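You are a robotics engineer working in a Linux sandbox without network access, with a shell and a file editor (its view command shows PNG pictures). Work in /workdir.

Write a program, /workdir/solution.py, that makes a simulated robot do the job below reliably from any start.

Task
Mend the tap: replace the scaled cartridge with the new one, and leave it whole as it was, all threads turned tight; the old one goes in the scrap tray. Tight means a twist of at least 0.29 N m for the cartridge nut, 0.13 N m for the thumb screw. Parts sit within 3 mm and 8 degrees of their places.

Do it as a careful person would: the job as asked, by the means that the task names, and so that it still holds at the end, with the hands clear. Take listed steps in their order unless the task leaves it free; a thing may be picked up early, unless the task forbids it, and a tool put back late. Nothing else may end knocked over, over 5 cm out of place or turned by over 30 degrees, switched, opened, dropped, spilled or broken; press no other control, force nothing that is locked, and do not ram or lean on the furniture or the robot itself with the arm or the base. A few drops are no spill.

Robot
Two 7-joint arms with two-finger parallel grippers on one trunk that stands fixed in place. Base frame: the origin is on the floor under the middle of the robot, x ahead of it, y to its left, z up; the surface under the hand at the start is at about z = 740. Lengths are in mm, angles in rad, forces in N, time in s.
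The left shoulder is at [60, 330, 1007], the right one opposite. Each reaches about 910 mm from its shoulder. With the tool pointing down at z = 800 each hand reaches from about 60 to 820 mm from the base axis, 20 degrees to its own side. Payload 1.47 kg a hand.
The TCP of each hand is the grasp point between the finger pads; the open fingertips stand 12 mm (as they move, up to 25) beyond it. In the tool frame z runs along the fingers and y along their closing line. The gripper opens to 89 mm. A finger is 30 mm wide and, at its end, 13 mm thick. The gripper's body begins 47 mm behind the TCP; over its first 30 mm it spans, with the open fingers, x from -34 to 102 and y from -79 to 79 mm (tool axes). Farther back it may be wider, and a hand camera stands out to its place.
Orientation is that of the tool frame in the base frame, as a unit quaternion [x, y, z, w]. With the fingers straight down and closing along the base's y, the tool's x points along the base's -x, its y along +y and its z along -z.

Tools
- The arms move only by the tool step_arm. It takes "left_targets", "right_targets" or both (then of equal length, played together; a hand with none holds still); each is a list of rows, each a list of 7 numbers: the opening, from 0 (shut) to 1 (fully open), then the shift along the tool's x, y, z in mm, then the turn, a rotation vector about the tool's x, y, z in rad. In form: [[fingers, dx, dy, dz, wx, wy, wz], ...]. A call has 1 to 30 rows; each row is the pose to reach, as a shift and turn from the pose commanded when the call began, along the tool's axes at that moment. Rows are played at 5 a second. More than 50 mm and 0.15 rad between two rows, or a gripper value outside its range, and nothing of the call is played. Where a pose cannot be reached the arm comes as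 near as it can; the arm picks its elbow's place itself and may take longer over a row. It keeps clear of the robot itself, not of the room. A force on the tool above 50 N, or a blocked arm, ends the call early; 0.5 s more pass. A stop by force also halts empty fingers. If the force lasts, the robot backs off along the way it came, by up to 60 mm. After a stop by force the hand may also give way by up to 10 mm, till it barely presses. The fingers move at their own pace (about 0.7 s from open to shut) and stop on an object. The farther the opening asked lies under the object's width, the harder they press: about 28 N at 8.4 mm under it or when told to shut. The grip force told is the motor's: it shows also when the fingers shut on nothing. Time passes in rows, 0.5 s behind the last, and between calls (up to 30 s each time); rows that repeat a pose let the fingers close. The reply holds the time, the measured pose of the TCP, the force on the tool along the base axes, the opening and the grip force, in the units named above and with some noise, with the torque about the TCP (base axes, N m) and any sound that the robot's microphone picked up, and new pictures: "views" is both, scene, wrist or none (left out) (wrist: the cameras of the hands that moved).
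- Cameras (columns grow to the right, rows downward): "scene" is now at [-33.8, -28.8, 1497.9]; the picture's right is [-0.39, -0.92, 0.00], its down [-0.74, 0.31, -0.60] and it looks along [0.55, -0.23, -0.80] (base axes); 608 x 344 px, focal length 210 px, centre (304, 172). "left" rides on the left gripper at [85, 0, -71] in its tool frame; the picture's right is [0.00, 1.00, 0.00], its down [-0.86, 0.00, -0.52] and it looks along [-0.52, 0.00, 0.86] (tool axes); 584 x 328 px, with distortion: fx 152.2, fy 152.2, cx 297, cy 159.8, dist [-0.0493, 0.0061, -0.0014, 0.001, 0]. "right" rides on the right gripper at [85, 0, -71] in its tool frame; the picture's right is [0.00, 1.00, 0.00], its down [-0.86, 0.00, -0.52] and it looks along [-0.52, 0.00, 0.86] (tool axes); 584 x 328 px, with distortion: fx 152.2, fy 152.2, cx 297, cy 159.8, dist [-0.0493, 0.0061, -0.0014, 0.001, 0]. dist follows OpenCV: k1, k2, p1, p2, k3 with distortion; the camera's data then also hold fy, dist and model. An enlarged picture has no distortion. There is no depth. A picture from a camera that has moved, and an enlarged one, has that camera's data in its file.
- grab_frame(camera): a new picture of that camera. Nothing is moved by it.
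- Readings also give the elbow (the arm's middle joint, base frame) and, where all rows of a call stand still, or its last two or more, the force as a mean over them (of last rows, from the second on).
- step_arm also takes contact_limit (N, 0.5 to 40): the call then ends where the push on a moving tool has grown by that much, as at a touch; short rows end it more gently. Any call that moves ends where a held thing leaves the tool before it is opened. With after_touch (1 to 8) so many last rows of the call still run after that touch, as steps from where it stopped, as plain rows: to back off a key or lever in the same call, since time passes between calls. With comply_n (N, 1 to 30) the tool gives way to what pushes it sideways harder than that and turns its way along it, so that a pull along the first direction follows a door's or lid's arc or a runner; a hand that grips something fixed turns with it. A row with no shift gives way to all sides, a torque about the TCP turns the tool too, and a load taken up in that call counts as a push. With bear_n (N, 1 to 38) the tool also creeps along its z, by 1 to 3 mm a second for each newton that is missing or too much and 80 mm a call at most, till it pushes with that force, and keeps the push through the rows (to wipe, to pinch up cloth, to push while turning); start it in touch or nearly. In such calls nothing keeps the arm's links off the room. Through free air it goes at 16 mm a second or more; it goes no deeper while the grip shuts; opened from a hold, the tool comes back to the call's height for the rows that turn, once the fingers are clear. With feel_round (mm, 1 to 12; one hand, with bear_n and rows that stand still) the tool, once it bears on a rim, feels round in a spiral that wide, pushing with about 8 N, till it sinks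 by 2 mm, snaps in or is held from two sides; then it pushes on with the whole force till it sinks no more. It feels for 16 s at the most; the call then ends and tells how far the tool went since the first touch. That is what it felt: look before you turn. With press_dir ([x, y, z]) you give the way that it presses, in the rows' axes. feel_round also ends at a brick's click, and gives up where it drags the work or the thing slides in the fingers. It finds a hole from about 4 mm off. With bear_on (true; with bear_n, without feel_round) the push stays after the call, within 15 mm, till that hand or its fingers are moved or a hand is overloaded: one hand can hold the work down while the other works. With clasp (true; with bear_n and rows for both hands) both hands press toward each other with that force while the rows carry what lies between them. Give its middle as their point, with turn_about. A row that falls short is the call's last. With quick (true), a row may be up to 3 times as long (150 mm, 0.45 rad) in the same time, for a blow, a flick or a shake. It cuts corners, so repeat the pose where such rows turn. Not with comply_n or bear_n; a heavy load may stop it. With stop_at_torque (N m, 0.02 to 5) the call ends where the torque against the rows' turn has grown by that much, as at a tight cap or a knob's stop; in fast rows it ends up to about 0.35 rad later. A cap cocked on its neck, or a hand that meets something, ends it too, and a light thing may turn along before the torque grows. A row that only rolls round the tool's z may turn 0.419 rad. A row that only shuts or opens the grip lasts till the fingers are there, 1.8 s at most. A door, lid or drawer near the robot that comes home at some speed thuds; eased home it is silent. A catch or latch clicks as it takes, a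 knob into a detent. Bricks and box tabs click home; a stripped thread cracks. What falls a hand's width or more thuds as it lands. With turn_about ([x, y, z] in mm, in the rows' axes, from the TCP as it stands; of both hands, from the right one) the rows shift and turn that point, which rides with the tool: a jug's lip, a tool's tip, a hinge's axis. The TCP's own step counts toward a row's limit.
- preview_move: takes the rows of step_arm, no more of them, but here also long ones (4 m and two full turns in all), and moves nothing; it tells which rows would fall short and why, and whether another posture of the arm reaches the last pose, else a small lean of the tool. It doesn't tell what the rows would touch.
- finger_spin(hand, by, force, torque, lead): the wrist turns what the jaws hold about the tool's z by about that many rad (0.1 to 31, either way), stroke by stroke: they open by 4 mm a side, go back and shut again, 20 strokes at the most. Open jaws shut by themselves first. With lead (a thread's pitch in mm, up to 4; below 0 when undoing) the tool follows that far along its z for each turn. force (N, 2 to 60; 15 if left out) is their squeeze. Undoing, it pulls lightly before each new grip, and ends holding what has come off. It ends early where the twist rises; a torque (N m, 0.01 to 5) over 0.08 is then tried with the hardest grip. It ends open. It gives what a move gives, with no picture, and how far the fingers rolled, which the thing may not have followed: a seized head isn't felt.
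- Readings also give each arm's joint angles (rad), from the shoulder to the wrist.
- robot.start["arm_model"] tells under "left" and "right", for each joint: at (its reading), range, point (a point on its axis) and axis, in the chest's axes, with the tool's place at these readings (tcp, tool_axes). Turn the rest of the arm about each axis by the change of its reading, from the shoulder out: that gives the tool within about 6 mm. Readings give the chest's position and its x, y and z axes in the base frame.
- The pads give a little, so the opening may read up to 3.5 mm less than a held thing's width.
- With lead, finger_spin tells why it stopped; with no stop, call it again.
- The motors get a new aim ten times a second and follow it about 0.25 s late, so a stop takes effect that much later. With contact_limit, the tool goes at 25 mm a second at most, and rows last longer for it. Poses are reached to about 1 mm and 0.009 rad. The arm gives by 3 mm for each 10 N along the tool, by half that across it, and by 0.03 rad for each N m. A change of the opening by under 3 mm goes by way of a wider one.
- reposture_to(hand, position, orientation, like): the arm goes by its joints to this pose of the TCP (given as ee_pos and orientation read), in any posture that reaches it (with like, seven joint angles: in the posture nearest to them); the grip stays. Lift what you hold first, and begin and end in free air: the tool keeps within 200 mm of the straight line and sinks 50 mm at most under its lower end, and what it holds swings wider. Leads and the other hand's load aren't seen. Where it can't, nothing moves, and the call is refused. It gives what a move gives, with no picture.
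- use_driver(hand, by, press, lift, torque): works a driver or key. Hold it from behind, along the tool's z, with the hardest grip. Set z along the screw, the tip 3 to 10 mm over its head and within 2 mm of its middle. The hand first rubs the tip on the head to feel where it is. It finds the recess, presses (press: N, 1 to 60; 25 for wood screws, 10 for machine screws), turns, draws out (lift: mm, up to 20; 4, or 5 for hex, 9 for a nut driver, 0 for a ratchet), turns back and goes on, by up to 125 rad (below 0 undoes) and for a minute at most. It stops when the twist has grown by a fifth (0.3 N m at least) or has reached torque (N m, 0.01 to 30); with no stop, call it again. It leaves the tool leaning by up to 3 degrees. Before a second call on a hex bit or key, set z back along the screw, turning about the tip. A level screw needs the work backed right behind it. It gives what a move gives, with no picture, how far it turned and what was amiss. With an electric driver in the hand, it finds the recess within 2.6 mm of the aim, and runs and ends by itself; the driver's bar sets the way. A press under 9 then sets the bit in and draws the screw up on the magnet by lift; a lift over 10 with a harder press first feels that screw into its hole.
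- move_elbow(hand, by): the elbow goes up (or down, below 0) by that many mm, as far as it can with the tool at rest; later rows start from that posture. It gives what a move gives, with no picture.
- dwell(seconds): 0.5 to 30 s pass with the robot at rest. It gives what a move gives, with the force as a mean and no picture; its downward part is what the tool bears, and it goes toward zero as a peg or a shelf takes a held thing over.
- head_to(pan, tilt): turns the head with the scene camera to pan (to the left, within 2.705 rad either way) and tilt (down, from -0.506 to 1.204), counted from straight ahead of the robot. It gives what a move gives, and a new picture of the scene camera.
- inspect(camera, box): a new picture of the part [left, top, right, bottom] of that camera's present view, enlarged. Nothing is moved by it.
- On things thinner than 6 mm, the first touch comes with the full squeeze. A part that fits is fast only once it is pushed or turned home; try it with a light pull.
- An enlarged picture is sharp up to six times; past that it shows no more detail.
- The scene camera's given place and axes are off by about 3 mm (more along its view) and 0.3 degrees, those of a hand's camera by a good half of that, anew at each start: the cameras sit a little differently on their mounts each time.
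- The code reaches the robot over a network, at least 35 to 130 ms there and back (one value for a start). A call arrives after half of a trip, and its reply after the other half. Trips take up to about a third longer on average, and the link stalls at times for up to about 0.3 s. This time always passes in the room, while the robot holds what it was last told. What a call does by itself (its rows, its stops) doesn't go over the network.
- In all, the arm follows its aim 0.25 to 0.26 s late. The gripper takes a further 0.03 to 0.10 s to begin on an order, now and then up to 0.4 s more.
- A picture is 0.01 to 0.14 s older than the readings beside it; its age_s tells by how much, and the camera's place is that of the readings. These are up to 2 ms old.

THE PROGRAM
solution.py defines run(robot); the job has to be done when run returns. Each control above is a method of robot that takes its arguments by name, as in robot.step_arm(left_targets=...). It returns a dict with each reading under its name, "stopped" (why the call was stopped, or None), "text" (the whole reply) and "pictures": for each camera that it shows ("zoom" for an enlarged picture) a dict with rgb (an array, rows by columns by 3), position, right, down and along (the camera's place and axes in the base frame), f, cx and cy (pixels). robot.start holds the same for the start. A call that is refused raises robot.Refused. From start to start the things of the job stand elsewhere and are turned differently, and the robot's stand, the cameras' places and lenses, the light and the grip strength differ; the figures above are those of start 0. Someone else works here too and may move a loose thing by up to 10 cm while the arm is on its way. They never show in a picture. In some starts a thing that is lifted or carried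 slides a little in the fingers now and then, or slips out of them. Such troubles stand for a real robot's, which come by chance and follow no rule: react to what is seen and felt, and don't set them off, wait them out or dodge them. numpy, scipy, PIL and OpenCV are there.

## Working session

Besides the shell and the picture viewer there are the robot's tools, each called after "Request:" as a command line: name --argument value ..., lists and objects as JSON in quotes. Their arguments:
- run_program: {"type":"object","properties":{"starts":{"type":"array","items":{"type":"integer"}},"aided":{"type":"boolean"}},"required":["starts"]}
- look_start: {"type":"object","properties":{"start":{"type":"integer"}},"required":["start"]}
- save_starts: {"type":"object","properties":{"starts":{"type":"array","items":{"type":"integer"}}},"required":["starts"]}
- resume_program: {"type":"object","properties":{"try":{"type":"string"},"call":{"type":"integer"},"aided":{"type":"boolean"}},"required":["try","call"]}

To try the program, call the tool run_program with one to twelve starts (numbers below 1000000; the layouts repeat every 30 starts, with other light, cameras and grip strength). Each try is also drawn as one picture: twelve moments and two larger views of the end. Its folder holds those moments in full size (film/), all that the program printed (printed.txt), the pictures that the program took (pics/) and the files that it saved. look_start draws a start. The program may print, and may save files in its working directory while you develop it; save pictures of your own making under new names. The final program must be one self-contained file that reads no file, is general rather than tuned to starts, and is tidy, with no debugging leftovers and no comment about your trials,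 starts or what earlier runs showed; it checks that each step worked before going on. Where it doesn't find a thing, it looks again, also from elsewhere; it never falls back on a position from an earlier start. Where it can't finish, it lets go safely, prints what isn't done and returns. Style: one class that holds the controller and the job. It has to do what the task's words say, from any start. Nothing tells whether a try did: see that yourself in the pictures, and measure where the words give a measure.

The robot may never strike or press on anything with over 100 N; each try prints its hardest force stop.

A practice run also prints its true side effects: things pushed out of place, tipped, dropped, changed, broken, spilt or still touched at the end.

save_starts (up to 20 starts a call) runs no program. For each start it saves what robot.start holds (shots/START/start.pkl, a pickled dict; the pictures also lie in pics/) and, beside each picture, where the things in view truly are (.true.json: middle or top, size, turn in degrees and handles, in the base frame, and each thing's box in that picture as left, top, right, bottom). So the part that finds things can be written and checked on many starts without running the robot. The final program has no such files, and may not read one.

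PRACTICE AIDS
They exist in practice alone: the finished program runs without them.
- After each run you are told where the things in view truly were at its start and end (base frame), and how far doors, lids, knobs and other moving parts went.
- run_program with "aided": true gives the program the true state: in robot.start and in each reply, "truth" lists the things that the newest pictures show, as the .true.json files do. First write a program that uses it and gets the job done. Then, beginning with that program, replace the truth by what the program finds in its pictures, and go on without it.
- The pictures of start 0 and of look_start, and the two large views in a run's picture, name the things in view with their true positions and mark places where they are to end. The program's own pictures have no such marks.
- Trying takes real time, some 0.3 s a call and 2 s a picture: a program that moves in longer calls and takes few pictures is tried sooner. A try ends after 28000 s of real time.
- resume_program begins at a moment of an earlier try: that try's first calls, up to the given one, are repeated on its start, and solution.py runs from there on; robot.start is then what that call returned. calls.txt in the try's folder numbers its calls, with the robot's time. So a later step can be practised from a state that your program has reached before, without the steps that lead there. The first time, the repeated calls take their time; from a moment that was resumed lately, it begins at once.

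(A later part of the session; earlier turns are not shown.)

```bash
cd /workdir; sed -n 1,420p src/40_job.py
```

```text
# ---------------------------------------------------------------- the job

def part(label, seat, width, tips, waist, entry, loose=0.0, pitch=0.0, tight=0.0, angles=None, ends=()):
    """What the hands need to know of a part.

    seat: its height over the table when home; tips, waist: how far over its underside the fingertips
    end when it stands, and where they take it when it lies; entry, loose: how far over its seat it
    meets a narrow fit, and is let go; angles: where the camera may be, counted from its key or arm;
    ends: other points at which it can be drawn out of a tight place.
    """
    return SimpleNamespace(label=label, seat=seat, width=width, tips=tips, waist=waist, entry=entry,
                           loose=loose, pitch=pitch, tight=tight, angles=angles, ends=ends)


KEYED = (0, 0.3, -0.25, 0.6, PI, PI + 0.35, PI - 0.35, PI + 0.7, PI - 0.7)
ALONG_ARM = [(x, 0, 12) for x in (42, 54, 66, 78)]
ALONG_STEM = [(0, 0, z) for z in (44, 56, 66)]
ALL_ROUND = tuple(sorted(np.arange(-11, 13) * PI / 12, key=abs))
PARTS = {
    "screw": part("thumb screw", 129.0, 22.0, 15.0, 18.5, 13.0, loose=3.2, pitch=0.8, tight=0.13),
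    "lever": part("lever", 125.0, 39.0, 2.5, 8.5, 16.0, angles=(0, 0.3, -0.25, PI, PI + 0.3, PI - 0.3),
                  ends=ALONG_ARM),
    "dome": part("cover dome", 88.0, 50.0, 8.0, 21.0, 26.0, loose=10.0, angles=ALL_ROUND),
    "nut": part("cartridge nut", 92.0, 45.0, 3.5, 14.0, 16.0, loose=4.6, pitch=1.5, tight=0.29),
    "old": part("old cartridge", 75.0, 34.0, 28.0, 26.0, 26.0, ends=ALONG_STEM),
    "new": part("new cartridge", 75.0, 34.0, 23.0, 26.0, 26.0, loose=3.0, angles=KEYED, ends=ALONG_STEM),
}
COLOURS = {"new": "blue", "tray": "red", "board": "wood"}
SIDES = {"left": 1, "right": -1}
WRIST = np.array([0.0, 0.0, -247.0])
FOREARM = grid_on((-40, -55, -65), (300, 55, -20), 22)
ROUGH_TABLE_HEIGHT = 740.0
ROLL_LIMIT = 2.8
SHORTEST_STRETCH, LONGEST_STRETCH = 138.0, 647.0
CONVINCING, SURE = 0.33, 0.39
STEEPEST = 1.12
PAD_POINTS = [(x, depth) for x in (0, 3, -3, 5.5, -5.5, 8, 11) for depth in (13, 10, 7, 5, 3.5)]


def angle_in(grasp):
    """The angle between a held part's axis and the back of the hand."""
    return lean((grasp[0], -grasp[1]))


def tool_at_rest(name, grasp, point, yaw, slant):
    """The pose of the tool that rests a part on a point, with its axis leaning by slant."""
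    axes = turn_z(yaw) @ FINGERS_DOWN
    tilt = tilt_to(axes @ grasp[1][:, 2])
    axes = turn(-tilt * (1 - slant / max(np.linalg.norm(tilt), 1e-9))) @ axes
    return chain(resting(name, point, axes @ grasp[1]), inverse(grasp))


def overhang(name, grasp, slant):
    """How far over a surface a part has to be let go for the hand to stay clear of that surface."""
    tool = tool_at_rest(name, grasp, np.zeros(3), 0.0, slant)
    return max(0.0, 1.5 - place(tool, hand_shape(round(PARTS[name].width)).points)[:, 2].min())


class TapMender:
    """Takes the tap apart from the top, swaps the cartridge and builds it up again.

    The left hand does the work and the right one takes the old cartridge to the tray. Each part is measured
    before it is gripped, in the fingers and after it is let go; a step that fails is begun again from what is seen.
    """

    def __init__(self, robot):
        self.robot, self.state = robot, dict(robot.start)
        self.aims, self.openings, self.lenses, self.mounts, self.shoulders = {}, {}, {}, {}, {}
        for hand in SIDES:
            self.hand = hand
            picture = robot.start["pictures"][hand]
            self.aims[hand], self.openings[hand] = self.stance(), FULL_OPENING
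            lens = self.lenses[hand] = lens_of(picture)
            lens.camera = chain(inverse(self.tool()), (picture["position"], camera_axes(picture)))
            lens.balance = balance_of(picture)
            self.mounts[hand] = np.r_[lens.camera[0], 0, 0, 0]
            self.shoulders[hand] = np.add(self.state["chest position"], np.dot(
                robot.start["arm_model"][hand]["point"][0], self.state["chest axes"]))
        self.trust = dict.fromkeys(SIDES, 1)
        self.table = ROUGH_TABLE_HEIGHT
        self.poses, self.last_seen, self.fallen = {}, {}, set()
        self.stations, self.references = [], []
        self.grid = self.mat = self.on_table = None
        self.held = self.grasp = None
        self.misses, self.dice = 0, np.random.default_rng(0)

    # ------------------------------------------------------------ the arms

    def call(self, control, **arguments):
        reply = getattr(self.robot, control)(**arguments)
        self.state.update(reply)
        return reply

    def reading(self, name):
        return self.state[f"{self.hand}_{name}"]

    def tool(self):
        return np.array(self.reading("ee_pos"), float), Rotation.from_quat(self.reading("orientation")).as_matrix()

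    def stance(self):
        """The measured stance; the last joint tells in which turn its yaw lies."""
        tool = self.tool()
        roll = SIDES[self.hand] * (PI + self.reading("joint angles")[6])
        return stance_of(tool, bearing(tool[0] - self.reading("elbow")) + roll)

    def middle_yaw(self, point):
        return bearing(point - self.shoulders[self.hand]) + SIDES[self.hand] * PI

    def stance_for(self, pose):
        return stance_of(pose, self.middle_yaw(pose[0]))

    def stretch(self, pose):
        """How far the wrist is from the shoulder."""
        wrist = local(pose, self.shoulders[self.hand]) - WRIST
        return float(np.hypot(np.hypot(*wrist[:2]) - 76, wrist[2]))

    def reaches(self, pose):
        roll = self.stance_for(pose)[5] - self.middle_yaw(pose[0])
        body = [np.zeros(3), *(shoulder for hand, shoulder in self.shoulders.items() if hand != self.hand)]
        return (SHORTEST_STRETCH < self.stretch(pose) < LONGEST_STRETCH and abs(roll) < ROLL_LIMIT - 0.04
                and all(apart(place(pose, WRIST), point) > 190 for point in body))

    def within_reach(self, pose, lowest):
        while self.stretch(pose) > LONGEST_STRETCH and pose[0][2] > lowest + 2:
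            pose = raised(pose, -2)
        return pose

    def rows(self, stances):
        start = pose_of(self.aims[self.hand])
        return [[float(value) for value in (min(self.openings[self.hand] / FULL_OPENING, 1), *local(start, stance[:3]),
                                            *turn_of(start[1].T @ pose_of(stance)[1]))] for stance in stances]

    def follow(self, wanted, broke_off):
        """Keep track of the commanded stance, from which all rows count. The readings scatter about it."""
        aim, actual = wanted.copy(), self.stance()
        moved = np.linalg.norm(wanted[:3] - self.aims[self.hand][:3]) > 3
        actual[:3] -= np.multiply(self.reading("ft_force"), [0.15, 0.15, 0.3])
        if broke_off or np.linalg.norm(actual[:3] - aim[:3]) > 4:
            along = slice(0, 3) if apart(actual, aim) > 1.8 else slice(2, 3)
            aim[along], self.trust[self.hand] = actual[along], 1
        elif moved and np.linalg.norm(self.reading("ft_force")) < 2.5:
            self.trust[self.hand] = min(self.trust[self.hand] + 1, 4)
            aim += (self.stance() - aim) / self.trust[self.hand]
        if np.abs(actual[3:] - aim[3:]).max() > 0.03:
            aim[3:] = actual[3:]
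        self.aims[self.hand] = aim

    def play(self, stances, **guards):
        """Go through the stances. Tells whether a guard ended the move; any other stop is a failure."""
        for first in range(0, len(stances), 30):
            batch = stances[first:first + 30]
            targets = {f"{self.hand}_targets": self.rows(batch)}
            stopped = self.call("step_arm", views="none", **targets, **guards)["stopped"]
            self.follow(batch[-1], stopped or "bear_n" in guards)
            if self.held and (self.reading("width") < 3 or "left the tool" in (stopped or "")):
                self.lose_part()
            if stopped and not guards:
                raise RuntimeError(f"the {self.hand} arm was stopped: {stopped}")
            if stopped:
                return True
            exact = (self.held or "contact_limit" in guards) and "bear_n" not in guards
            if exact and np.linalg.norm(self.tool()[0] - batch[-1][:3]) > 14:
                raise RuntimeError(f"the {self.hand} arm does not reach")
        return False

    def lose_part(self):
        name, self.held = self.held, None
        self.last_seen[name] = place(self.tool(), self.grasp[0])
        self.fallen.add(name)
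        raise RuntimeError(f"the {PARTS[name].label} slipped out of the fingers")

    def move(self, pose, stride=40, hold=0, **guards):
        stances = between(self.aims[self.hand], stance_of(pose, self.aims[self.hand][5]), stride)
        return self.play(stances + stances[-1:] * hold, **guards)

    def shift(self, up=0.0, roll=0.0, stride=40, hold=0, **guards):
        stances = between(self.aims[self.hand], self.aims[self.hand] + [0, 0, up, 0, 0, roll], stride)
        return self.play(stances + stances[-1:] * hold, **guards)

    def grip(self, opening):
        self.openings[self.hand] = min(opening, FULL_OPENING)
        self.shift()

    def gap(self, points, ignore=()):
        """How far points are from the known things. A part that is missing may stand high on the tap."""
        least = 60.0
        perched = [(SHAPES[name], raised(self.seat(name), 22)) for name in self.missing() if name not in ignore]
        for solid, pose in self.things(*ignore) + perched:
            near = points[np.linalg.norm(points - place(pose, solid.middle), axis=1) < solid.size + least]
            least = distance_to(solid, local(pose, near)).min(initial=least)
        return least

    def missing(self):
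        return [name for name in PARTS if name in self.last_seen and name not in self.poses and name != self.held]

    def forearm(self, tool):
        """Points on the forearm's underside, at the lowest that it may lie; none while the wrist is high."""
        wrist = place(tool, WRIST)
        toward = self.shoulders[self.hand] - wrist
        axes = turn_z(bearing(toward)) @ turn_y(-np.arcsin(toward[2] / np.linalg.norm(toward)))
        return place((wrist, axes), FOREARM if wrist[2] < self.table + 235 else FOREARM[:0])

    def clearance(self, tool, opening=None, ignore=(), empty=False):
        """How far the hand, and what it holds, is from the things and the table, where a missing part may stand.
        Thin things could pass between the hand's points, so their edges are tried against its blocks as well."""
        hand = hand_shape(round(self.reading("width") if opening is None else opening))
        load = [place(self.grasp, SHAPES[self.held].points[::2])] if self.held and not empty else []
        points = np.concatenate([place(tool, np.concatenate([hand.points, *load])), self.forearm(tool)])
        thin = [distance_to(hand, local(tool, place(pose, SHAPES[name].points[::3]))).min()
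                for name, pose in self.poses.items()
                if name in ("lever", "tray") and name not in ignore and np.linalg.norm(pose[0] - tool[0]) < 220]
        return min(self.gap(points, ignore), points[:, 2].min() - self.table - 75 * bool(self.missing()), *thin)

    def crossing_height(self):
        """The least height at which the tool crosses the table."""
        if self.held:
            return self.table + max(25.0, place(self.grasp, SHAPES[self.held].points)[:, 2].max()) + 55
        return self.table + 115

    def way_to(self, pose):
        """Stances that lead up, across and down to a pose, clear of what is in the way."""
        def over(stance, height):
            return np.r_[self.within_reach((at(stance, height), pose_of(stance)[1]), stance[2])[0], stance[3:]]

        def clear_height(one, other, least, margins):
            return next((height for margin in margins for height in np.arange(least, least + 200, 7)
                         if all(self.clearance(pose_of(stance), width) > margin
                                for stance in between(over(one, height), over(other, height), 15))), least + 200)

        width = self.reading("width") if self.held else self.openings[self.hand]
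        start, goal = self.aims[self.hand].copy(), self.stance_for(pose)
        low, high = sorted((start, goal), key=lambda stance: stance[2])
        spare, rolled = 0.14 * apart(low, high) / 40 + 0.3, low.copy()
        rolled[5] = np.clip(np.clip(low[5], high[5] - spare, high[5] + spare),
                            *(self.middle_yaw(low[:3]) + np.array([-ROLL_LIMIT, ROLL_LIMIT])))
        far = apart(low, high) > 50
        least = max(high[2], self.crossing_height() * far)
        rolling = clear_height(low, rolled, low[2] if self.held else least, [7])
        crossing = clear_height(rolled, high, max(rolling, least), [20, 7] if self.held and far else [7])
        corners = [low, over(low, rolling), over(rolled, rolling), over(rolled, crossing), over(high, crossing), high]
        corners = corners if low is start else corners[::-1]
        return [stance for one, other in zip(corners, corners[1:]) if np.abs(one - other).max() > 0.01
                for stance in between(one, other, 30 if self.held else 45)] + [goal]

    def stopover(self, pose):
        """A held part is carried low, and changes its height close beside the tap. Gives the pose there, or None."""
        def clear(one, other):
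            return all(self.clearance(pose_of(stance)) > 10 for stance in between(one, other, 20))

        low, high = sorted((self.aims[self.hand], self.stance_for(pose)), key=lambda stance: stance[2])
        least = max(low[2], self.crossing_height())
        if high[2] < least + 45 or apart(low, high) < 130:
            return None
        stops = [np.r_[at(high[:3] + level(angle) * far, least + more), high[3:]]
                 for more in (0, 20) for far in (75, 95, 115) for angle in np.arange(12) * PI / 6]
        stops.sort(key=lambda stop: apart(low, stop) + 4 * apart(stop, high) + 6 * stop[2])
        return next((pose_of(stop) for stop in stops
                     if self.reaches(pose_of(stop)) and clear(stop, np.r_[at(stop, high[2]), stop[3:]])
                     and clear(stop, np.r_[at(low, stop[2]), low[3:]])), None)

    def travel(self, pose, opening=None):
        if opening is not None:
            self.openings[self.hand] = min(opening, FULL_OPENING)
        twist = abs(self.reading("joint angles")[2])
        if twist > 2.4 and apart(self.tool()[0], pose[0]) > 50 if self.held else twist > 1.0:
            self.unwind()
        stop = self.stopover(pose) if self.held else None
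        if stop:
            self.play(self.way_to(stop))
        self.play(self.way_to(pose))

    def unwind(self):
        """Bring the arm back to its middle posture, high over the table, where the upper arm stands upright."""
        shoulder = self.shoulders[self.hand]
        direction = bearing(self.aims[self.hand][:3] - shoulder)
        point = at(shoulder + level(direction) * 430, self.table + 310)
        self.play(self.way_to((point, turn_z(self.middle_yaw(point)) @ FINGERS_DOWN)))
        self.call("move_elbow", hand=self.hand, by=300)
        posture = [-SIDES[self.hand] * direction, 0, 0, 1.85, 0, 1.3, 0]
        with suppress(self.robot.Refused):
            self.call("reposture_to", hand=self.hand, position=self.reading("ee_pos"),
                      orientation=self.reading("orientation"), like=posture)
        self.follow(self.stance(), True)

    def use(self, hand):
        """Work with this hand from now on; the other one draws back to its own side."""
        if hand != self.hand:
            self.stand_by()
            self.hand = hand

    def stand_by(self):
        side = SIDES[self.hand]
        self.travel((at(self.shoulders[self.hand] + [240, side * 220, 0], self.table + 360),
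                     turn_z(side * 1.3) @ FINGERS_DOWN), FULL_OPENING)

    # ------------------------------------------------------------ looking

    def things(self, *but):
        return [(SHAPES[name], pose) for name, pose in self.poses.items() if name not in but]

    def held_thing(self):
        return [(SHAPES[self.held], chain(self.tool(), self.grasp))] if self.held else []

    def picture(self, centre, half):
        """An enlarged view about a pixel of the hand's camera, half as many pixels to each side."""
        lens = self.lenses[self.hand]
        half = np.minimum(half * lens.size / lens.size[1], lens.size / 2)
        centre = np.clip(centre, half, lens.size - half)
        reply = self.robot.inspect(camera=self.hand, box=[int(x) for x in (*(centre - half), *(centre + half))])
        return make_view(reply["pictures"]["zoom"], self.tool(), self.reading("width"), self.mounts[self.hand],
                         lens.balance)

    def look(self, point, radius):
        lens, point = self.lenses[self.hand], local(self.tool(), point)
        return self.picture(project(lens, point), max(radius / pixel_size(lens, point), 24))

    def overview(self, station):
        hand, position, yaw = station
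        self.use(hand)
        self.travel(self.within_reach((position, turn_z(yaw) @ FINGERS_DOWN), self.table + 200),
                    None if self.held else FULL_OPENING)
        lens = self.lenses[hand]
        return self.picture(lens.centre - [0, 0.17 * lens.focal], 0.55 * lens.focal)

    def find_tap(self):
        """Find the tap roughly, by its plate, from above the table. A weak fit needs a second view that agrees."""
        fits = []
        for y in (60, -50, 240, 150):
            station = ("left", np.array([360.0, y, self.table + 410]), 0.0 if y < 200 else 0.4)
            view = self.overview(station)
            poses = [(np.array([520.0, y - 60, self.table]), turn_z(PI + angle)) for angle in np.arange(-3, 4) * 0.15]
            shifts = level_grid(np.arange(-230, 231, 7), np.arange(-330, 331, 7)).reshape(-1, 3)
            pose, score = spot_standing(view, SHAPES["body"], poses, shifts, count=8)
            confirmed = any(apart(pose[0], other[0]) < 12 and min(score, its) > CONVINCING for other, its in fits)
            if score > 0.5 or confirmed:
                self.poses["body"] = pose
                self.poses.update({name: self.seat(name) for name in PARTS if name != "new"})
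                self.stations, self.references = [station], [view]
                return
            fits.append((pose, score))
        raise RuntimeError("the tap was not found")

    def put_tap(self, pose):
        """Give the tap a new pose; the parts on it go along."""
        change = chain(pose, inverse(self.poses["body"]))
        self.poses.update({name: chain(change, its) for name, its in self.poses.items() if self.on_tap(its[0])})
        self.poses["body"], self.table = pose, pose[0][2]

    def watch_tap(self):
        """Look whether the tap still stands where it was measured, and measure it anew if it doesn't."""
        tap = self.poses["body"]
        self.use("left")
        view = self.overview(("left", tap[0] + UP * 270, self.middle_yaw(tap[0])))
        pose, score = spot_standing(view, SHAPES["body"], [spun(tap, angle) for angle in np.arange(-3, 4) * 0.15],
                                    level_shifts(126, 6), count=4)
        if score > CONVINCING and np.abs(place(pose, BOLTS) - place(tap, BOLTS)).max() > 1.8:
            self.put_tap(pose)
            self.calibrate("left", [(-2.0, 0), (0, 0), (2.0, 0)], (3, 3, 0.01, 0.03), 0.01)

    def seat(self, name):
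        return raised(self.poses["body"], PARTS[name].seat)

    def calibrate(self, hand, looks, tap_doubt, mount_doubt):
        """Look at the tap from several sides and solve for its pose and for the camera's mount together.

        looks: (yaw from the wrist's middle, tilt toward the shoulder); tap_doubt: how far off the tap's
        x, y, z and yaw may be; mount_doubt: how far off the camera's place may be.
        """
        self.use(hand)
        tap, given, views = self.poses["body"], self.mounts[hand], []
        top = place(self.seat("screw"), UP * 25)
        for roll, tilt in looks:
            up = np.cos(tilt) * UP + np.sin(tilt) * level(bearing(self.shoulders[hand] - top))
            axes = turn(tilt_to(up)) @ turn_z(self.middle_yaw(top) + roll) @ FINGERS_DOWN
            self.travel((top + 42 * up, axes), FULL_OPENING)
            views.append(self.look(top - UP * 60, 105))

        def unpack(x):
            for view in views:
                remount(view, given + x[:6])
            return tap[0] + x[6:9], turn_z(x[9]) @ tap[1]

        def misfit(x):
            pose = unpack(x)
            return np.concatenate([(project(view, place(pose, points)) - pixels).ravel() * weight
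                                   for view, points, pixels, weight in marks] + [x / spread])

        spread, x = np.r_[np.repeat([mount_doubt, mount_doubt / 500], 3), tap_doubt], np.zeros(10)
        features = [("body", BOLTS, 1.0)]
        if "screw" in self.poses and self.on_tap(self.poses["screw"][0]):
            features.append(("screw", UP[None] * 24, 2.5))
        for reach in (18, 3, 1):
            self.put_tap(unpack(x))
            marks = []
            for view in views:
                for name, points, weight in features:
                    pose, score = spot([view], SHAPES[name], [self.poses[name]], level_shifts(reach, 1),
                                       (3, 3, 0, 0, 0, 0.03 * (name == "body")), self.things(name, "old"))
                    points = points[in_sight(view, place(pose, points), self.things(name))]
                    if score > CONVINCING and len(points):
                        marks.append((view, local(self.poses["body"], place(self.poses[name], points)),
                                      project(view, place(pose, points)), weight))
            if len(marks) <= len(views) * len(features) / 2:
                raise RuntimeError("the tap could not be measured")
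            x = least_squares(misfit, x, x_scale=spread, loss="soft_l1").x
        self.put_tap(unpack(x))
        self.mounts[hand] = given + x[:6]
        for station, view in zip(self.stations, self.references):
            if station[0] == hand:
                remount(view, self.mounts[hand])

    def note_station(self, hand, ahead, aside, height, yaw):
        self.stations.append((hand, self.poses["body"][0] + [ahead, aside, height], yaw))
        self.references.append(self.overview(self.stations[-1]))

    def survey(self):
        """Find the tap and what stands about it, and keep pictures of the table to compare with later."""
        self.poses.clear()
        for hand in ("left", "right"):
            self.hand = hand
```

```bash
cd /workdir; sed -n 420,800p src/40_job.py
```

```text
            self.hand = hand
            self.stand_by()
            self.call("move_elbow", hand=hand, by=300)
        self.hand = "left"
        self.find_tap()
        self.find_leaflet()
        self.calibrate("left", [(-2.4, 0), (-1.3, 0.35), (0, 0), (1.3, 0.35), (2.0, 0)], (10, 10, 10, 0.1), 2)
        self.note_station("left", -20, 20, 300, PI)
        self.note_station("left", -130, 300, 380, 0.75)
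        self.calibrate("right", [(2.2, 0), (0.6, 0), (-1.0, 0)], (0.1, 0.1, 0.1, 0.001), 2)
        self.note_station("right", -130, -230, 380, -0.6)
        tap = self.poses["body"][0]
        self.grid = level_grid(tap[0] + np.arange(-330, 261, 3), tap[1] + np.arange(-540, 721, 3), self.table)
        greens = [seen_from_above(view, colour_map(view, "green"), self.grid) for view in self.references]
        self.mat = np.max(greens, axis=0) > 0.5
        corners = cv2.findNonZero(cv2.erode(self.mat.astype(np.uint8), np.ones((7, 7))))
        self.on_table = cv2.fillConvexPoly(np.zeros(self.mat.shape, np.float32), cv2.convexHull(corners), 1.0)
        for name in ("tray", "board"):
            guesses = [fit for view in self.references for fit in self.candidates(name, view)]
            if guesses:
                self.poses[name] = best_of(guesses)[0]

    def find_leaflet(self):
        poses = [chain(self.poses["body"], (np.array([-140.0, -30, 0]), turn_z(angle) @ turn_y(-LEAFLET_LEAN)))
                 for angle in np.arange(-4, 5) * 0.05]
        shifts = level_grid(np.arange(-80, 81, 6), np.arange(-170, 171, 6)).reshape(-1, 3)
        pose, score = spot_standing(self.references[0], SHAPES["leaflet"], poses, shifts, self.things())
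        if score > CONVINCING:
            self.poses["leaflet"] = pose

    def floors_near(self, name, point):
        """The heights at which a thing may rest near a point."""
        if name not in PARTS:
            return {self.table}
        if self.on_tap(point):
            return {self.seat(name)[0][2] + height for height in (PARTS[name].loose / 2, PARTS[name].entry)}
        floors = np.full(6, self.table)
        for other, (low, high), top in (("board", BOARD, 14.0), ("body", PLATE, PLATE[1][2]), ("tray", TRAY, 4.0)):
            if other in self.poses:
                around = local(self.poses[other], [point + level(angle) * 20 for angle in range(6)])[:, :2]
                floors[np.all((around > low[:2]) & (around < high[:2]), axis=1)] += top
        return set(floors)

    def rests_near(self, name, view, point, reach):
        """The best fit of a thing that rests, any way up, near where the view shows a point."""
        solid, eye, poses = SHAPES[name], view.camera[0], []
        for floor in self.floors_near(name, point):
            for pose in ways_to_rest(name, at(point, floor)):
                centre = place(pose, solid.middle)
                seen_at = eye + (point - eye) * (centre[2] - eye[2]) / (point[2] - eye[2])
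                poses.append((pose[0] + seen_at - centre, pose[1]))
        step, tilt, count = (2.5, 0.1, 6) if name in PARTS else (reach / 8, 0, 3)
        return spot([view], solid, poses, level_shifts(reach, step), (10, 10, 0.3, tilt, tilt, 0.2),
                    self.things(name), count=count)

    def candidates(self, name, view, earlier=None):
        """Fits of a thing, the best first, at the places where its colour shows or the table has changed."""
        solid, grid = SHAPES[name], self.grid + UP * 18
        size = 0.8 * (min(solid.size, 30) if name in PARTS else solid.size)
        if name in COLOURS:
            points = peaks(seen_from_above(view, colour_map(view, COLOURS[name]), grid) * self.on_table, grid, size, 3)
        else:
            known = [place(pose, SHAPES[other].points) for other in PARTS
                     for pose in (self.seat(other), self.poses.get(other)) if pose]
            known = project(view, np.concatenate(known))
            points = [point for point in peaks(changes(view, earlier, grid) * self.on_table, grid, size, 12)
                      if np.linalg.norm(known - project(view, point), axis=1).min() * pixel_size(view, point) > 8][:5]
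        fits = [self.rests_near(name, self.look(point, solid.size + 45) if name in PARTS else view, point,
                                max(0.5 * solid.size, 18)) for point in points]
        return sorted((fit for fit in fits if fit[1] > 0.8 * CONVINCING), key=lambda fit: -fit[1])

    def search(self, name):
        """Yield places where a thing may be, from one station after the other."""
        order = list(zip(self.stations, self.references))
        if name in self.last_seen:
            order.sort(key=lambda entry: apart(entry[0][1] + level(entry[0][2]) * 100, self.last_seen[name]))
        for station, earlier in order:
            if not self.held or station[0] == self.hand:
                for pose, _ in self.candidates(name, self.overview(station), earlier)[:2]:
                    yield pose

    def hand_for(self, name, point):
        """The left hand, or for the old cartridge the right, unless only the other one reaches."""
        first, second = ("right", "left") if name == "old" else ("left", "right")
        return first if apart(point, self.shoulders[first]) < max(705, apart(point, self.shoulders[second])) else second

    def look_at(self, name, pose, yaw=None, shun=()):
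        """Hold the camera over a thing, on a side from which it shows well, and take a picture."""
        solid, others = SHAPES[name], self.things(name)
        points, choices = place(pose, solid.points), []
        above = at(middle_of(name, pose), points[:, 2].max() + 42)
        wish = self.aims[self.hand][5] if yaw is None else self.middle_yaw(above) + wrap(yaw - self.middle_yaw(above))
        for angle in [wish, *(self.middle_yaw(above) + np.linspace(-2.6, 2.6, 9))]:
            tool = (above, turn_z(angle) @ FINGERS_DOWN)
            while self.clearance(tool, FULL_OPENING) < 12 and tool[0][2] < above[2] + 200:
                tool = raised(tool, 10)
            cost = (10 * (1 - unhidden(points, place(tool, self.mounts[self.hand][:3]), others).mean())
                    + 0.5 * abs(angle - wish) + 0.02 * (tool[0][2] - above[2]) + 100 * (not self.reaches(tool))
                    + sum(6 * max(0, 1.5 - abs(wrap(angle - stance_of(view.tool, 0)[5]))) for view in shun))
            choices.append((cost, tool))
        self.travel(min(choices, key=lambda choice: choice[0])[1], FULL_OPENING)
        return self.look(place(pose, solid.middle), solid.size + 25)

    def examine(self, name, guess):
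        """Measure a part near a guess; gives its pose and a score. One clear view will do for a part that stands
        where it was left. Any other counts as missing, and is measured from two sides."""
        solid, others, views = SHAPES[name], self.things(name), []
        self.use(self.hand_for(name, guess[0]))
        yaw = bearing(-guess[1][:, 0]) if PARTS[name].angles and lean(guess) < 0.45 else None
        angles, tilt = ((0, 0.1, -0.1), 0.04) if name == "lever" else ((0,), 0.01)
        for _ in range(3):
            views.insert(0, self.look_at(name, guess, yaw, shun=views))
            pose, score = spot(views[:1], solid, [spun(guess, angle) for angle in angles], level_shifts(14, 1),
                               (3, 3, 0.3, tilt, tilt, 0.1), others)
            as_left = name in self.poses and lean(guess) < 0.2 and apart(pose[0], guess[0]) < 4
            if not (as_left and 0.75 * CONVINCING < score <= SURE):
                break
        if not (as_left and score > SURE):
            self.poses.pop(name, None)
            anew = self.rests_near(name, views[0], place(guess, solid.middle), max(0.8 * solid.size, 20))
            pose, score = best_of([(pose, score), anew])
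            if score < 0.7 * CONVINCING:
                return pose, score
            views = [self.look_at(name, pose, shun=views[:1]), views[0]]
            pose, score = spot_any_way(views, name, pose, others)
            if lean(pose) < 0.07 and name != "lever":
                pose = refine(views, solid, righted(pose), (3, 3, 3, 0, 0, 0.1), others)[0]
            score *= self.could_rest(name, pose)
        while name == "new" and lean(pose) < 0.45 and score > CONVINCING:
            pose, clear = turn_to_key(views[::-1], pose, others)
            if clear > CONVINCING or len(views) > 3:
                break
            views.insert(0, self.look_at(name, pose, shun=views))
        return pose, score

    def could_rest(self, name, pose):
        """Whether a part may have this pose: not under its floor, not drawn on the leaflet and, unless it is
        upright, not deep in another thing."""
        points = place(pose, SHAPES[name].points)
        if "leaflet" in self.poses:
            ahead, aside, _ = local(self.poses["leaflet"], points.mean(0))
            if ahead < 12 and abs(aside) < LEAFLET[1][1]:
                return False
        if lean(pose) < 0.6:
            return points[:, 2].min() > min(self.seat(name)[0][2], *self.floors_near(name, pose[0])) - 7
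        floor = min(self.floors_near(name, at(pose[0], self.table)))
        return points[:, 2].min() > floor - 7 and self.gap(points, (name,)) > -12

    def on_tap(self, point):
        return apart(point, self.poses["body"][0]) < 40 and point[2] > self.table + 60

    def guesses(self, name):
        """Yield where to look for a part: where it was left, then on the tap, then all over the table.
        The lever may also hang on the stem by its hole, with its arm down on the spout."""
        if name in self.poses:
            self.last_seen[name] = self.poses[name][0]
            yield self.poses[name]
        if name in self.last_seen:
            self.watch_tap()
            yield raised(self.seat(name), PARTS[name].loose / 2)
            if name == "lever":
                yield chain(self.seat(name), LEVER_HOOKED)
        yield from self.search(name)

    def locate(self, name):
        best, best_score = None, CONVINCING
        for guess in self.guesses(name):
            pose, score = self.examine(name, guess)
            if score > best_score:
                best, best_score = pose, score
            if score > SURE:
                break
        if best is None:
            raise RuntimeError(f"the {PARTS[name].label} was not found")
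        self.poses[name] = best
        return best

    def in_hand(self):
        """Measure how the held part sits in the fingers; it may have slid down or swung about them."""
        solid, tool, others = SHAPES[self.held], self.tool(), self.things()
        expected = chain(tool, self.grasp)
        view = self.look(place(expected, solid.middle) - UP * 4, min(solid.size, 38) + 14)
        spin = 0.08 * (PARTS[self.held].angles is not None)
        pose, score = spot([view], solid, [expected], level_shifts(1.5, 0.5), (0.8, 0.6, 0.3, 0.005, 0.02, spin),
                           others, tool[1], count=2)
        pads = place(tool, UP * 15)
        swings = [turn(tool[1][:, 1] * angle) for angle in np.arange(-4, 5) * 0.1]
        poses = [(pads + swing @ (expected[0] - pads), swing @ expected[1]) for swing in swings]
        shifts = np.array([tool[1][:, 0] * x - UP * z for z in np.arange(-3, 26, 1.0) for x in np.arange(-4, 5, 1.0)])
        slid, slid_score = spot([view], solid, poses, shifts, (2, 0.6, 3, 0.01, 0.1, spin), others, tool[1], count=6)
        if slid_score > score + 0.11:
            pose, score = slid, slid_score
        self.grasp = chain(inverse(tool), pose)
        return score

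    # ------------------------------------------------------------ handling

    def slant_for(self, name, grasp):
        """How a part's axis is to lean when it is put down: upright if the hand can lean that far, else lying.
        A lever that was upside down is stood on the tip of its arm, past the point where it falls upright."""
        angle = angle_in(grasp)
        if angle < (STEEPEST if self.hand == "left" else 0.7):
            return 0.0
        if angle > PI / 2 + STEEPEST:
            return PI
        return angle - 1.3 if name == "lever" else PI / 2

    def grips_on_axis(self, name, pose):
        """Tool poses along the axis of a standing part; at a keyed part, those that the wrist can bring to its seat."""
        data, seat = PARTS[name], self.seat(name)
        if data.angles:
            roll_at_seat = bearing(-seat[1][:, 0]) - self.middle_yaw(seat[0])
            angles = [angle for angle in data.angles if abs(wrap(roll_at_seat + angle)) < ROLL_LIMIT]
        else:
            angles = np.add(ALL_ROUND, bearing(local(pose, pose[0] - level(self.aims[self.hand][5]))))
        return [chain(pose, (UP * (data.tips + higher + tip_depth(data.width)), turn_z(angle) @ FACING))
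                for higher in (0, 3, 6) for angle in angles]

    def grips_across(self, name, pose, tilt, directions, end=None):
        """Tool poses at a part's waist, or at an end, that lean toward one of the directions; first those with
        which the part is best put down."""
        def tool(direction, x, depth):
            axes = turn_z(direction) @ turn_y(tilt) @ FACING
            return place(pose, end or UP * data.waist) - axes @ [x, 0, tip_depth(data.width) - depth], axes

        def merit(entry):
            grasp = chain(inverse(tool(directions[0], *entry)), pose)
            return min(15 - abs(entry[0]), entry[1]) - overhang(name, grasp, self.slant_for(name, grasp))

        data = PARTS[name]
        entries = [(0, 9), (0, 6)] if end else sorted(PAD_POINTS, key=merit, reverse=True)
        return [tool(direction, *entry) for entry in entries for direction in directions]

    def ways_to_grip(self, name, pose):
        """Lists of tool poses that hold a part, the best first. The left hand takes one that doesn't stand with
        a lean toward its top, so that it can be stood up. The later lists serve to get a part out of a tight place."""
        flat = not 0.45 < lean(pose) < 2.8
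        if name == "lever" and abs(pose[1][2, 1]) > 0.35:
            return
        if flat:
            directions = [bearing(-pose[1][:, 0])] if name == "lever" else list(np.arange(12) * PI / 6)
        else:
            directions = [bearing(pose[1][:, 2])]
        either_way = directions if len(directions) > 1 else [directions[0], directions[0] + PI]
        if lean(pose) < 0.45:
            yield self.grips_on_axis(name, pose)
        elif self.hand == "left" and name != "old":
            yield self.grips_across(name, pose, 0.6, directions) + self.grips_across(name, pose, 0.48, directions)
        if lean(pose) >= 0.45:
            yield self.grips_across(name, pose, 0.0, either_way)
        ends = PARTS[name].ends if name == "lever" or not flat else ()
        yield [tool for end in ends for tool in self.grips_across(name, pose, 0.0, either_way, end)]
        yield self.grips_across(name, pose, 0.6, either_way)
        yield [tool for end in ends for tool in self.grips_across(name, pose, 0.35, either_way, end)]

    def grip_for(self, name, pose):
        """The best pose of the tool at a part that leaves the fingers room, and how much wider they may open."""
        width = PARTS[name].width
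        for tools in self.ways_to_grip(name, pose):
            tools = [tool for tool in tools if self.reaches(tool)]
            for margin, play in ((2.5, 16), (1.2, 16), (1.2, 8), (-0.5, 6)):
                shut = 0.0 if self.on_tap(pose[0]) else margin
                for tool in tools:
                    if all(self.clearance((place(tool, -UP * back), tool[1]), width + gap, (name,)) > least
                           for back, gap, least in ((0, 0, shut), (0, play, margin), (25, play, margin))):
                        return tool, play
        return None, None

    def nudge(self, name, pose):
        """Push a part into the open with the shut fingers, which lean if they must; a lever on edge is pushed over."""
        def path(way, depth, roll, tilt):
            upper = points[points[:, 2] > top - depth - 2] - centre
            behind = (upper[np.abs(upper @ np.cross(UP, way)) < 20] @ way).min(initial=0) - 19
            axes = turn(tilt) @ turn_z(bearing(way) + roll) @ FINGERS_DOWN
            tips = at(centre + way * behind, top - depth + 12 * np.linalg.norm(tilt))
            return [(tips + way * far - axes[:, 2] * tip_depth(0), axes) for far in (0, 16, 32, 48)]

        def merit(choice):
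            way, depth = choice[:2]
            if not all(self.reaches(tool) and self.clearance(tool, 0, (name,)) > 1 for tool in path(*choice)):
                return -np.inf
            rooms = [min(self.gap(points + way * far + UP * 3, (name,)), 25) for far in (8, 22, 44)]
            far_out = max(apart(centre + way * 44, self.shoulders[self.hand]) - 630, 0)
            return (sum(rooms) + 12 * min(*rooms, 0) + depth - far_out + 80 * on_edge * way @ pose[1][:, 2]
                    + self.dice.uniform(0, 12))

        points, centre = place(pose, SHAPES[name].points), place(pose, UP * PARTS[name].waist)
        top, on_edge = points[:, 2].max(), name == "lever" and 0.45 < lean(pose) < 2.7
        fits = []
        for tilts in ([np.zeros(3)], [0.6 * level(angle) for angle in np.arange(6) * PI / 3]):
            fits += [(choice, merit(choice)) for choice in product(
                map(level, np.arange(24) * PI / 12), (13, 8.5, 5), np.arange(4) * PI / 2, tilts)]
            choice, score = best_of(fits)
            if score > 40:
                break
        if score > -np.inf:
            start, *_, end = path(*choice)
            self.travel((place(start, -UP * 20), start[1]), 0)
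            if not self.move(start, stride=5, contact_limit=3):
                self.move(end, stride=3, contact_limit=6)
                self.poses[name] = pose[0] + 0.9 * at(self.tool()[0] - start[0], 0), pose[1]
            self.draw_back(45)

    def make_room(self, name, pose):
        """Move away the loose part that is nearest to the fingers; if none is near, push the part into the open."""
        gaps = {other: distance_to(SHAPES[other], local(its, [middle_of(name, pose)]))[0]
                for other, its in self.poses.items()
                if other in ("lever", "dome", "nut", "new") and other != name and not self.on_tap(its[0])}
        for other in sorted(gaps, key=gaps.get):
            if gaps[other] < 85 and self.grip_for(other, self.poses[other])[0]:
                self.take(other, self.locate(other))
                return self.park()
        self.nudge(name, pose)

    def pick_up(self, name, pose):
        data = PARTS[name]
        tool, play = self.grip_for(name, pose)
        self.misses += 1
        if tool is None or (self.misses > 2 and not self.on_tap(pose[0])):
            self.misses = 0
            (self.nudge if tool else self.make_room)(name, pose)
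            raise RuntimeError(f"the fingers had no room at the {data.label}")
        inner = local(tool, place(pose, SHAPES[name].points))
        top, narrowest = inner[np.abs(inner[:, 0]) < 20, 2].min(), np.ptp(inner[np.abs(inner[:, 0]) < 13, 1])
        self.travel((place(tool, -UP * (tip_depth(data.width) - top + 8)), tool[1]), data.width + play)
        if self.move(tool, stride=5, contact_limit=5):
            self.shift(up=2.5)
        grasp = chain(inverse(self.tool()), pose)
        self.grip(0)
        if not min(data.width, narrowest) - 5 < self.reading("width") < data.width + 4.5:
            raise RuntimeError(f"the fingers did not close on the {data.label}")
        self.hold(name, grasp)
        start = raised(pose_of(self.aims[self.hand]), 3)
        end = None if self.on_tap(pose[0]) else self.way_out(start)
        if end:
            self.move(start)
            self.move(end, stride=5, contact_limit=8)

    def hold(self, name, grasp):
        """Note a part as held; the fingers have centred it and set its axis square to their closing line."""
        centre = middle_of(name, grasp) * [1, 0, 1]
        axis = grasp[1][:, 2] * [1, 0, 1]
        axes = turn(np.cross(grasp[1][:, 2], axis / np.linalg.norm(axis))) @ grasp[1]
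        self.held, self.grasp = name, (centre - axes[:, 2] * SHAPES[name].middle[2], axes)
        self.poses.pop(name, None)
        self.fallen.discard(name)
        self.misses = 0

    def way_out(self, tool):
        """Where something overhangs the held part: the nearest level shift of the tool from which it can go up."""
        def clear(shifts):
            return all(self.clearance((tool[0] + shift, tool[1])) > least for shift in shifts)

        least, rise = min(self.clearance(tool), 2) - 1, UP * np.arange(0, 80, 8)[:, None]
        if clear(rise):
            return None
        shifts = (level(angle) * far for far in (16, 28, 40, 55, 70) for angle in np.arange(12) * PI / 6)
        return next(((tool[0] + shift, tool[1]) for shift in shifts
                     if clear(np.linspace(0, 1, 8)[:, None] * shift) and clear(0.85 * shift + rise)), None)

    def clear_over(self, tool, least):
        """The lowest pose straight over this one, by least or more, at which the hand and its part are clear."""
        poses = [raised(tool, height) for height in np.arange(least, 95, 2.0)]
        return next((pose for pose in poses if self.clearance(pose) > 8), poses[-1])

    def lift(self):
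        if self.move(self.clear_over(pose_of(self.aims[self.hand]), 15), stride=6, contact_limit=35):
            raise RuntimeError(f"the {PARTS[self.held].label} is stuck")

    def let_go(self):
        """Open the fingers and draw back; the part stays where it is."""
        name, tool = self.held, self.tool()
        pose = self.poses[name] = chain(tool, self.grasp)
        self.held = None
        self.move((tool[0] + UP * 0.3, pose_of(self.aims[self.hand])[1]))
        self.grip(PARTS[name].width + 14)
        self.draw_back(tip_depth(PARTS[name].width) - local(tool, place(pose, SHAPES[name].points))[:, 2].min() + 8)

    def draw_back(self, distance):
        tool = pose_of(self.aims[self.hand])
        self.move(self.within_reach((place(tool, -UP * distance), tool[1]), tool[0][2]), stride=20)
```

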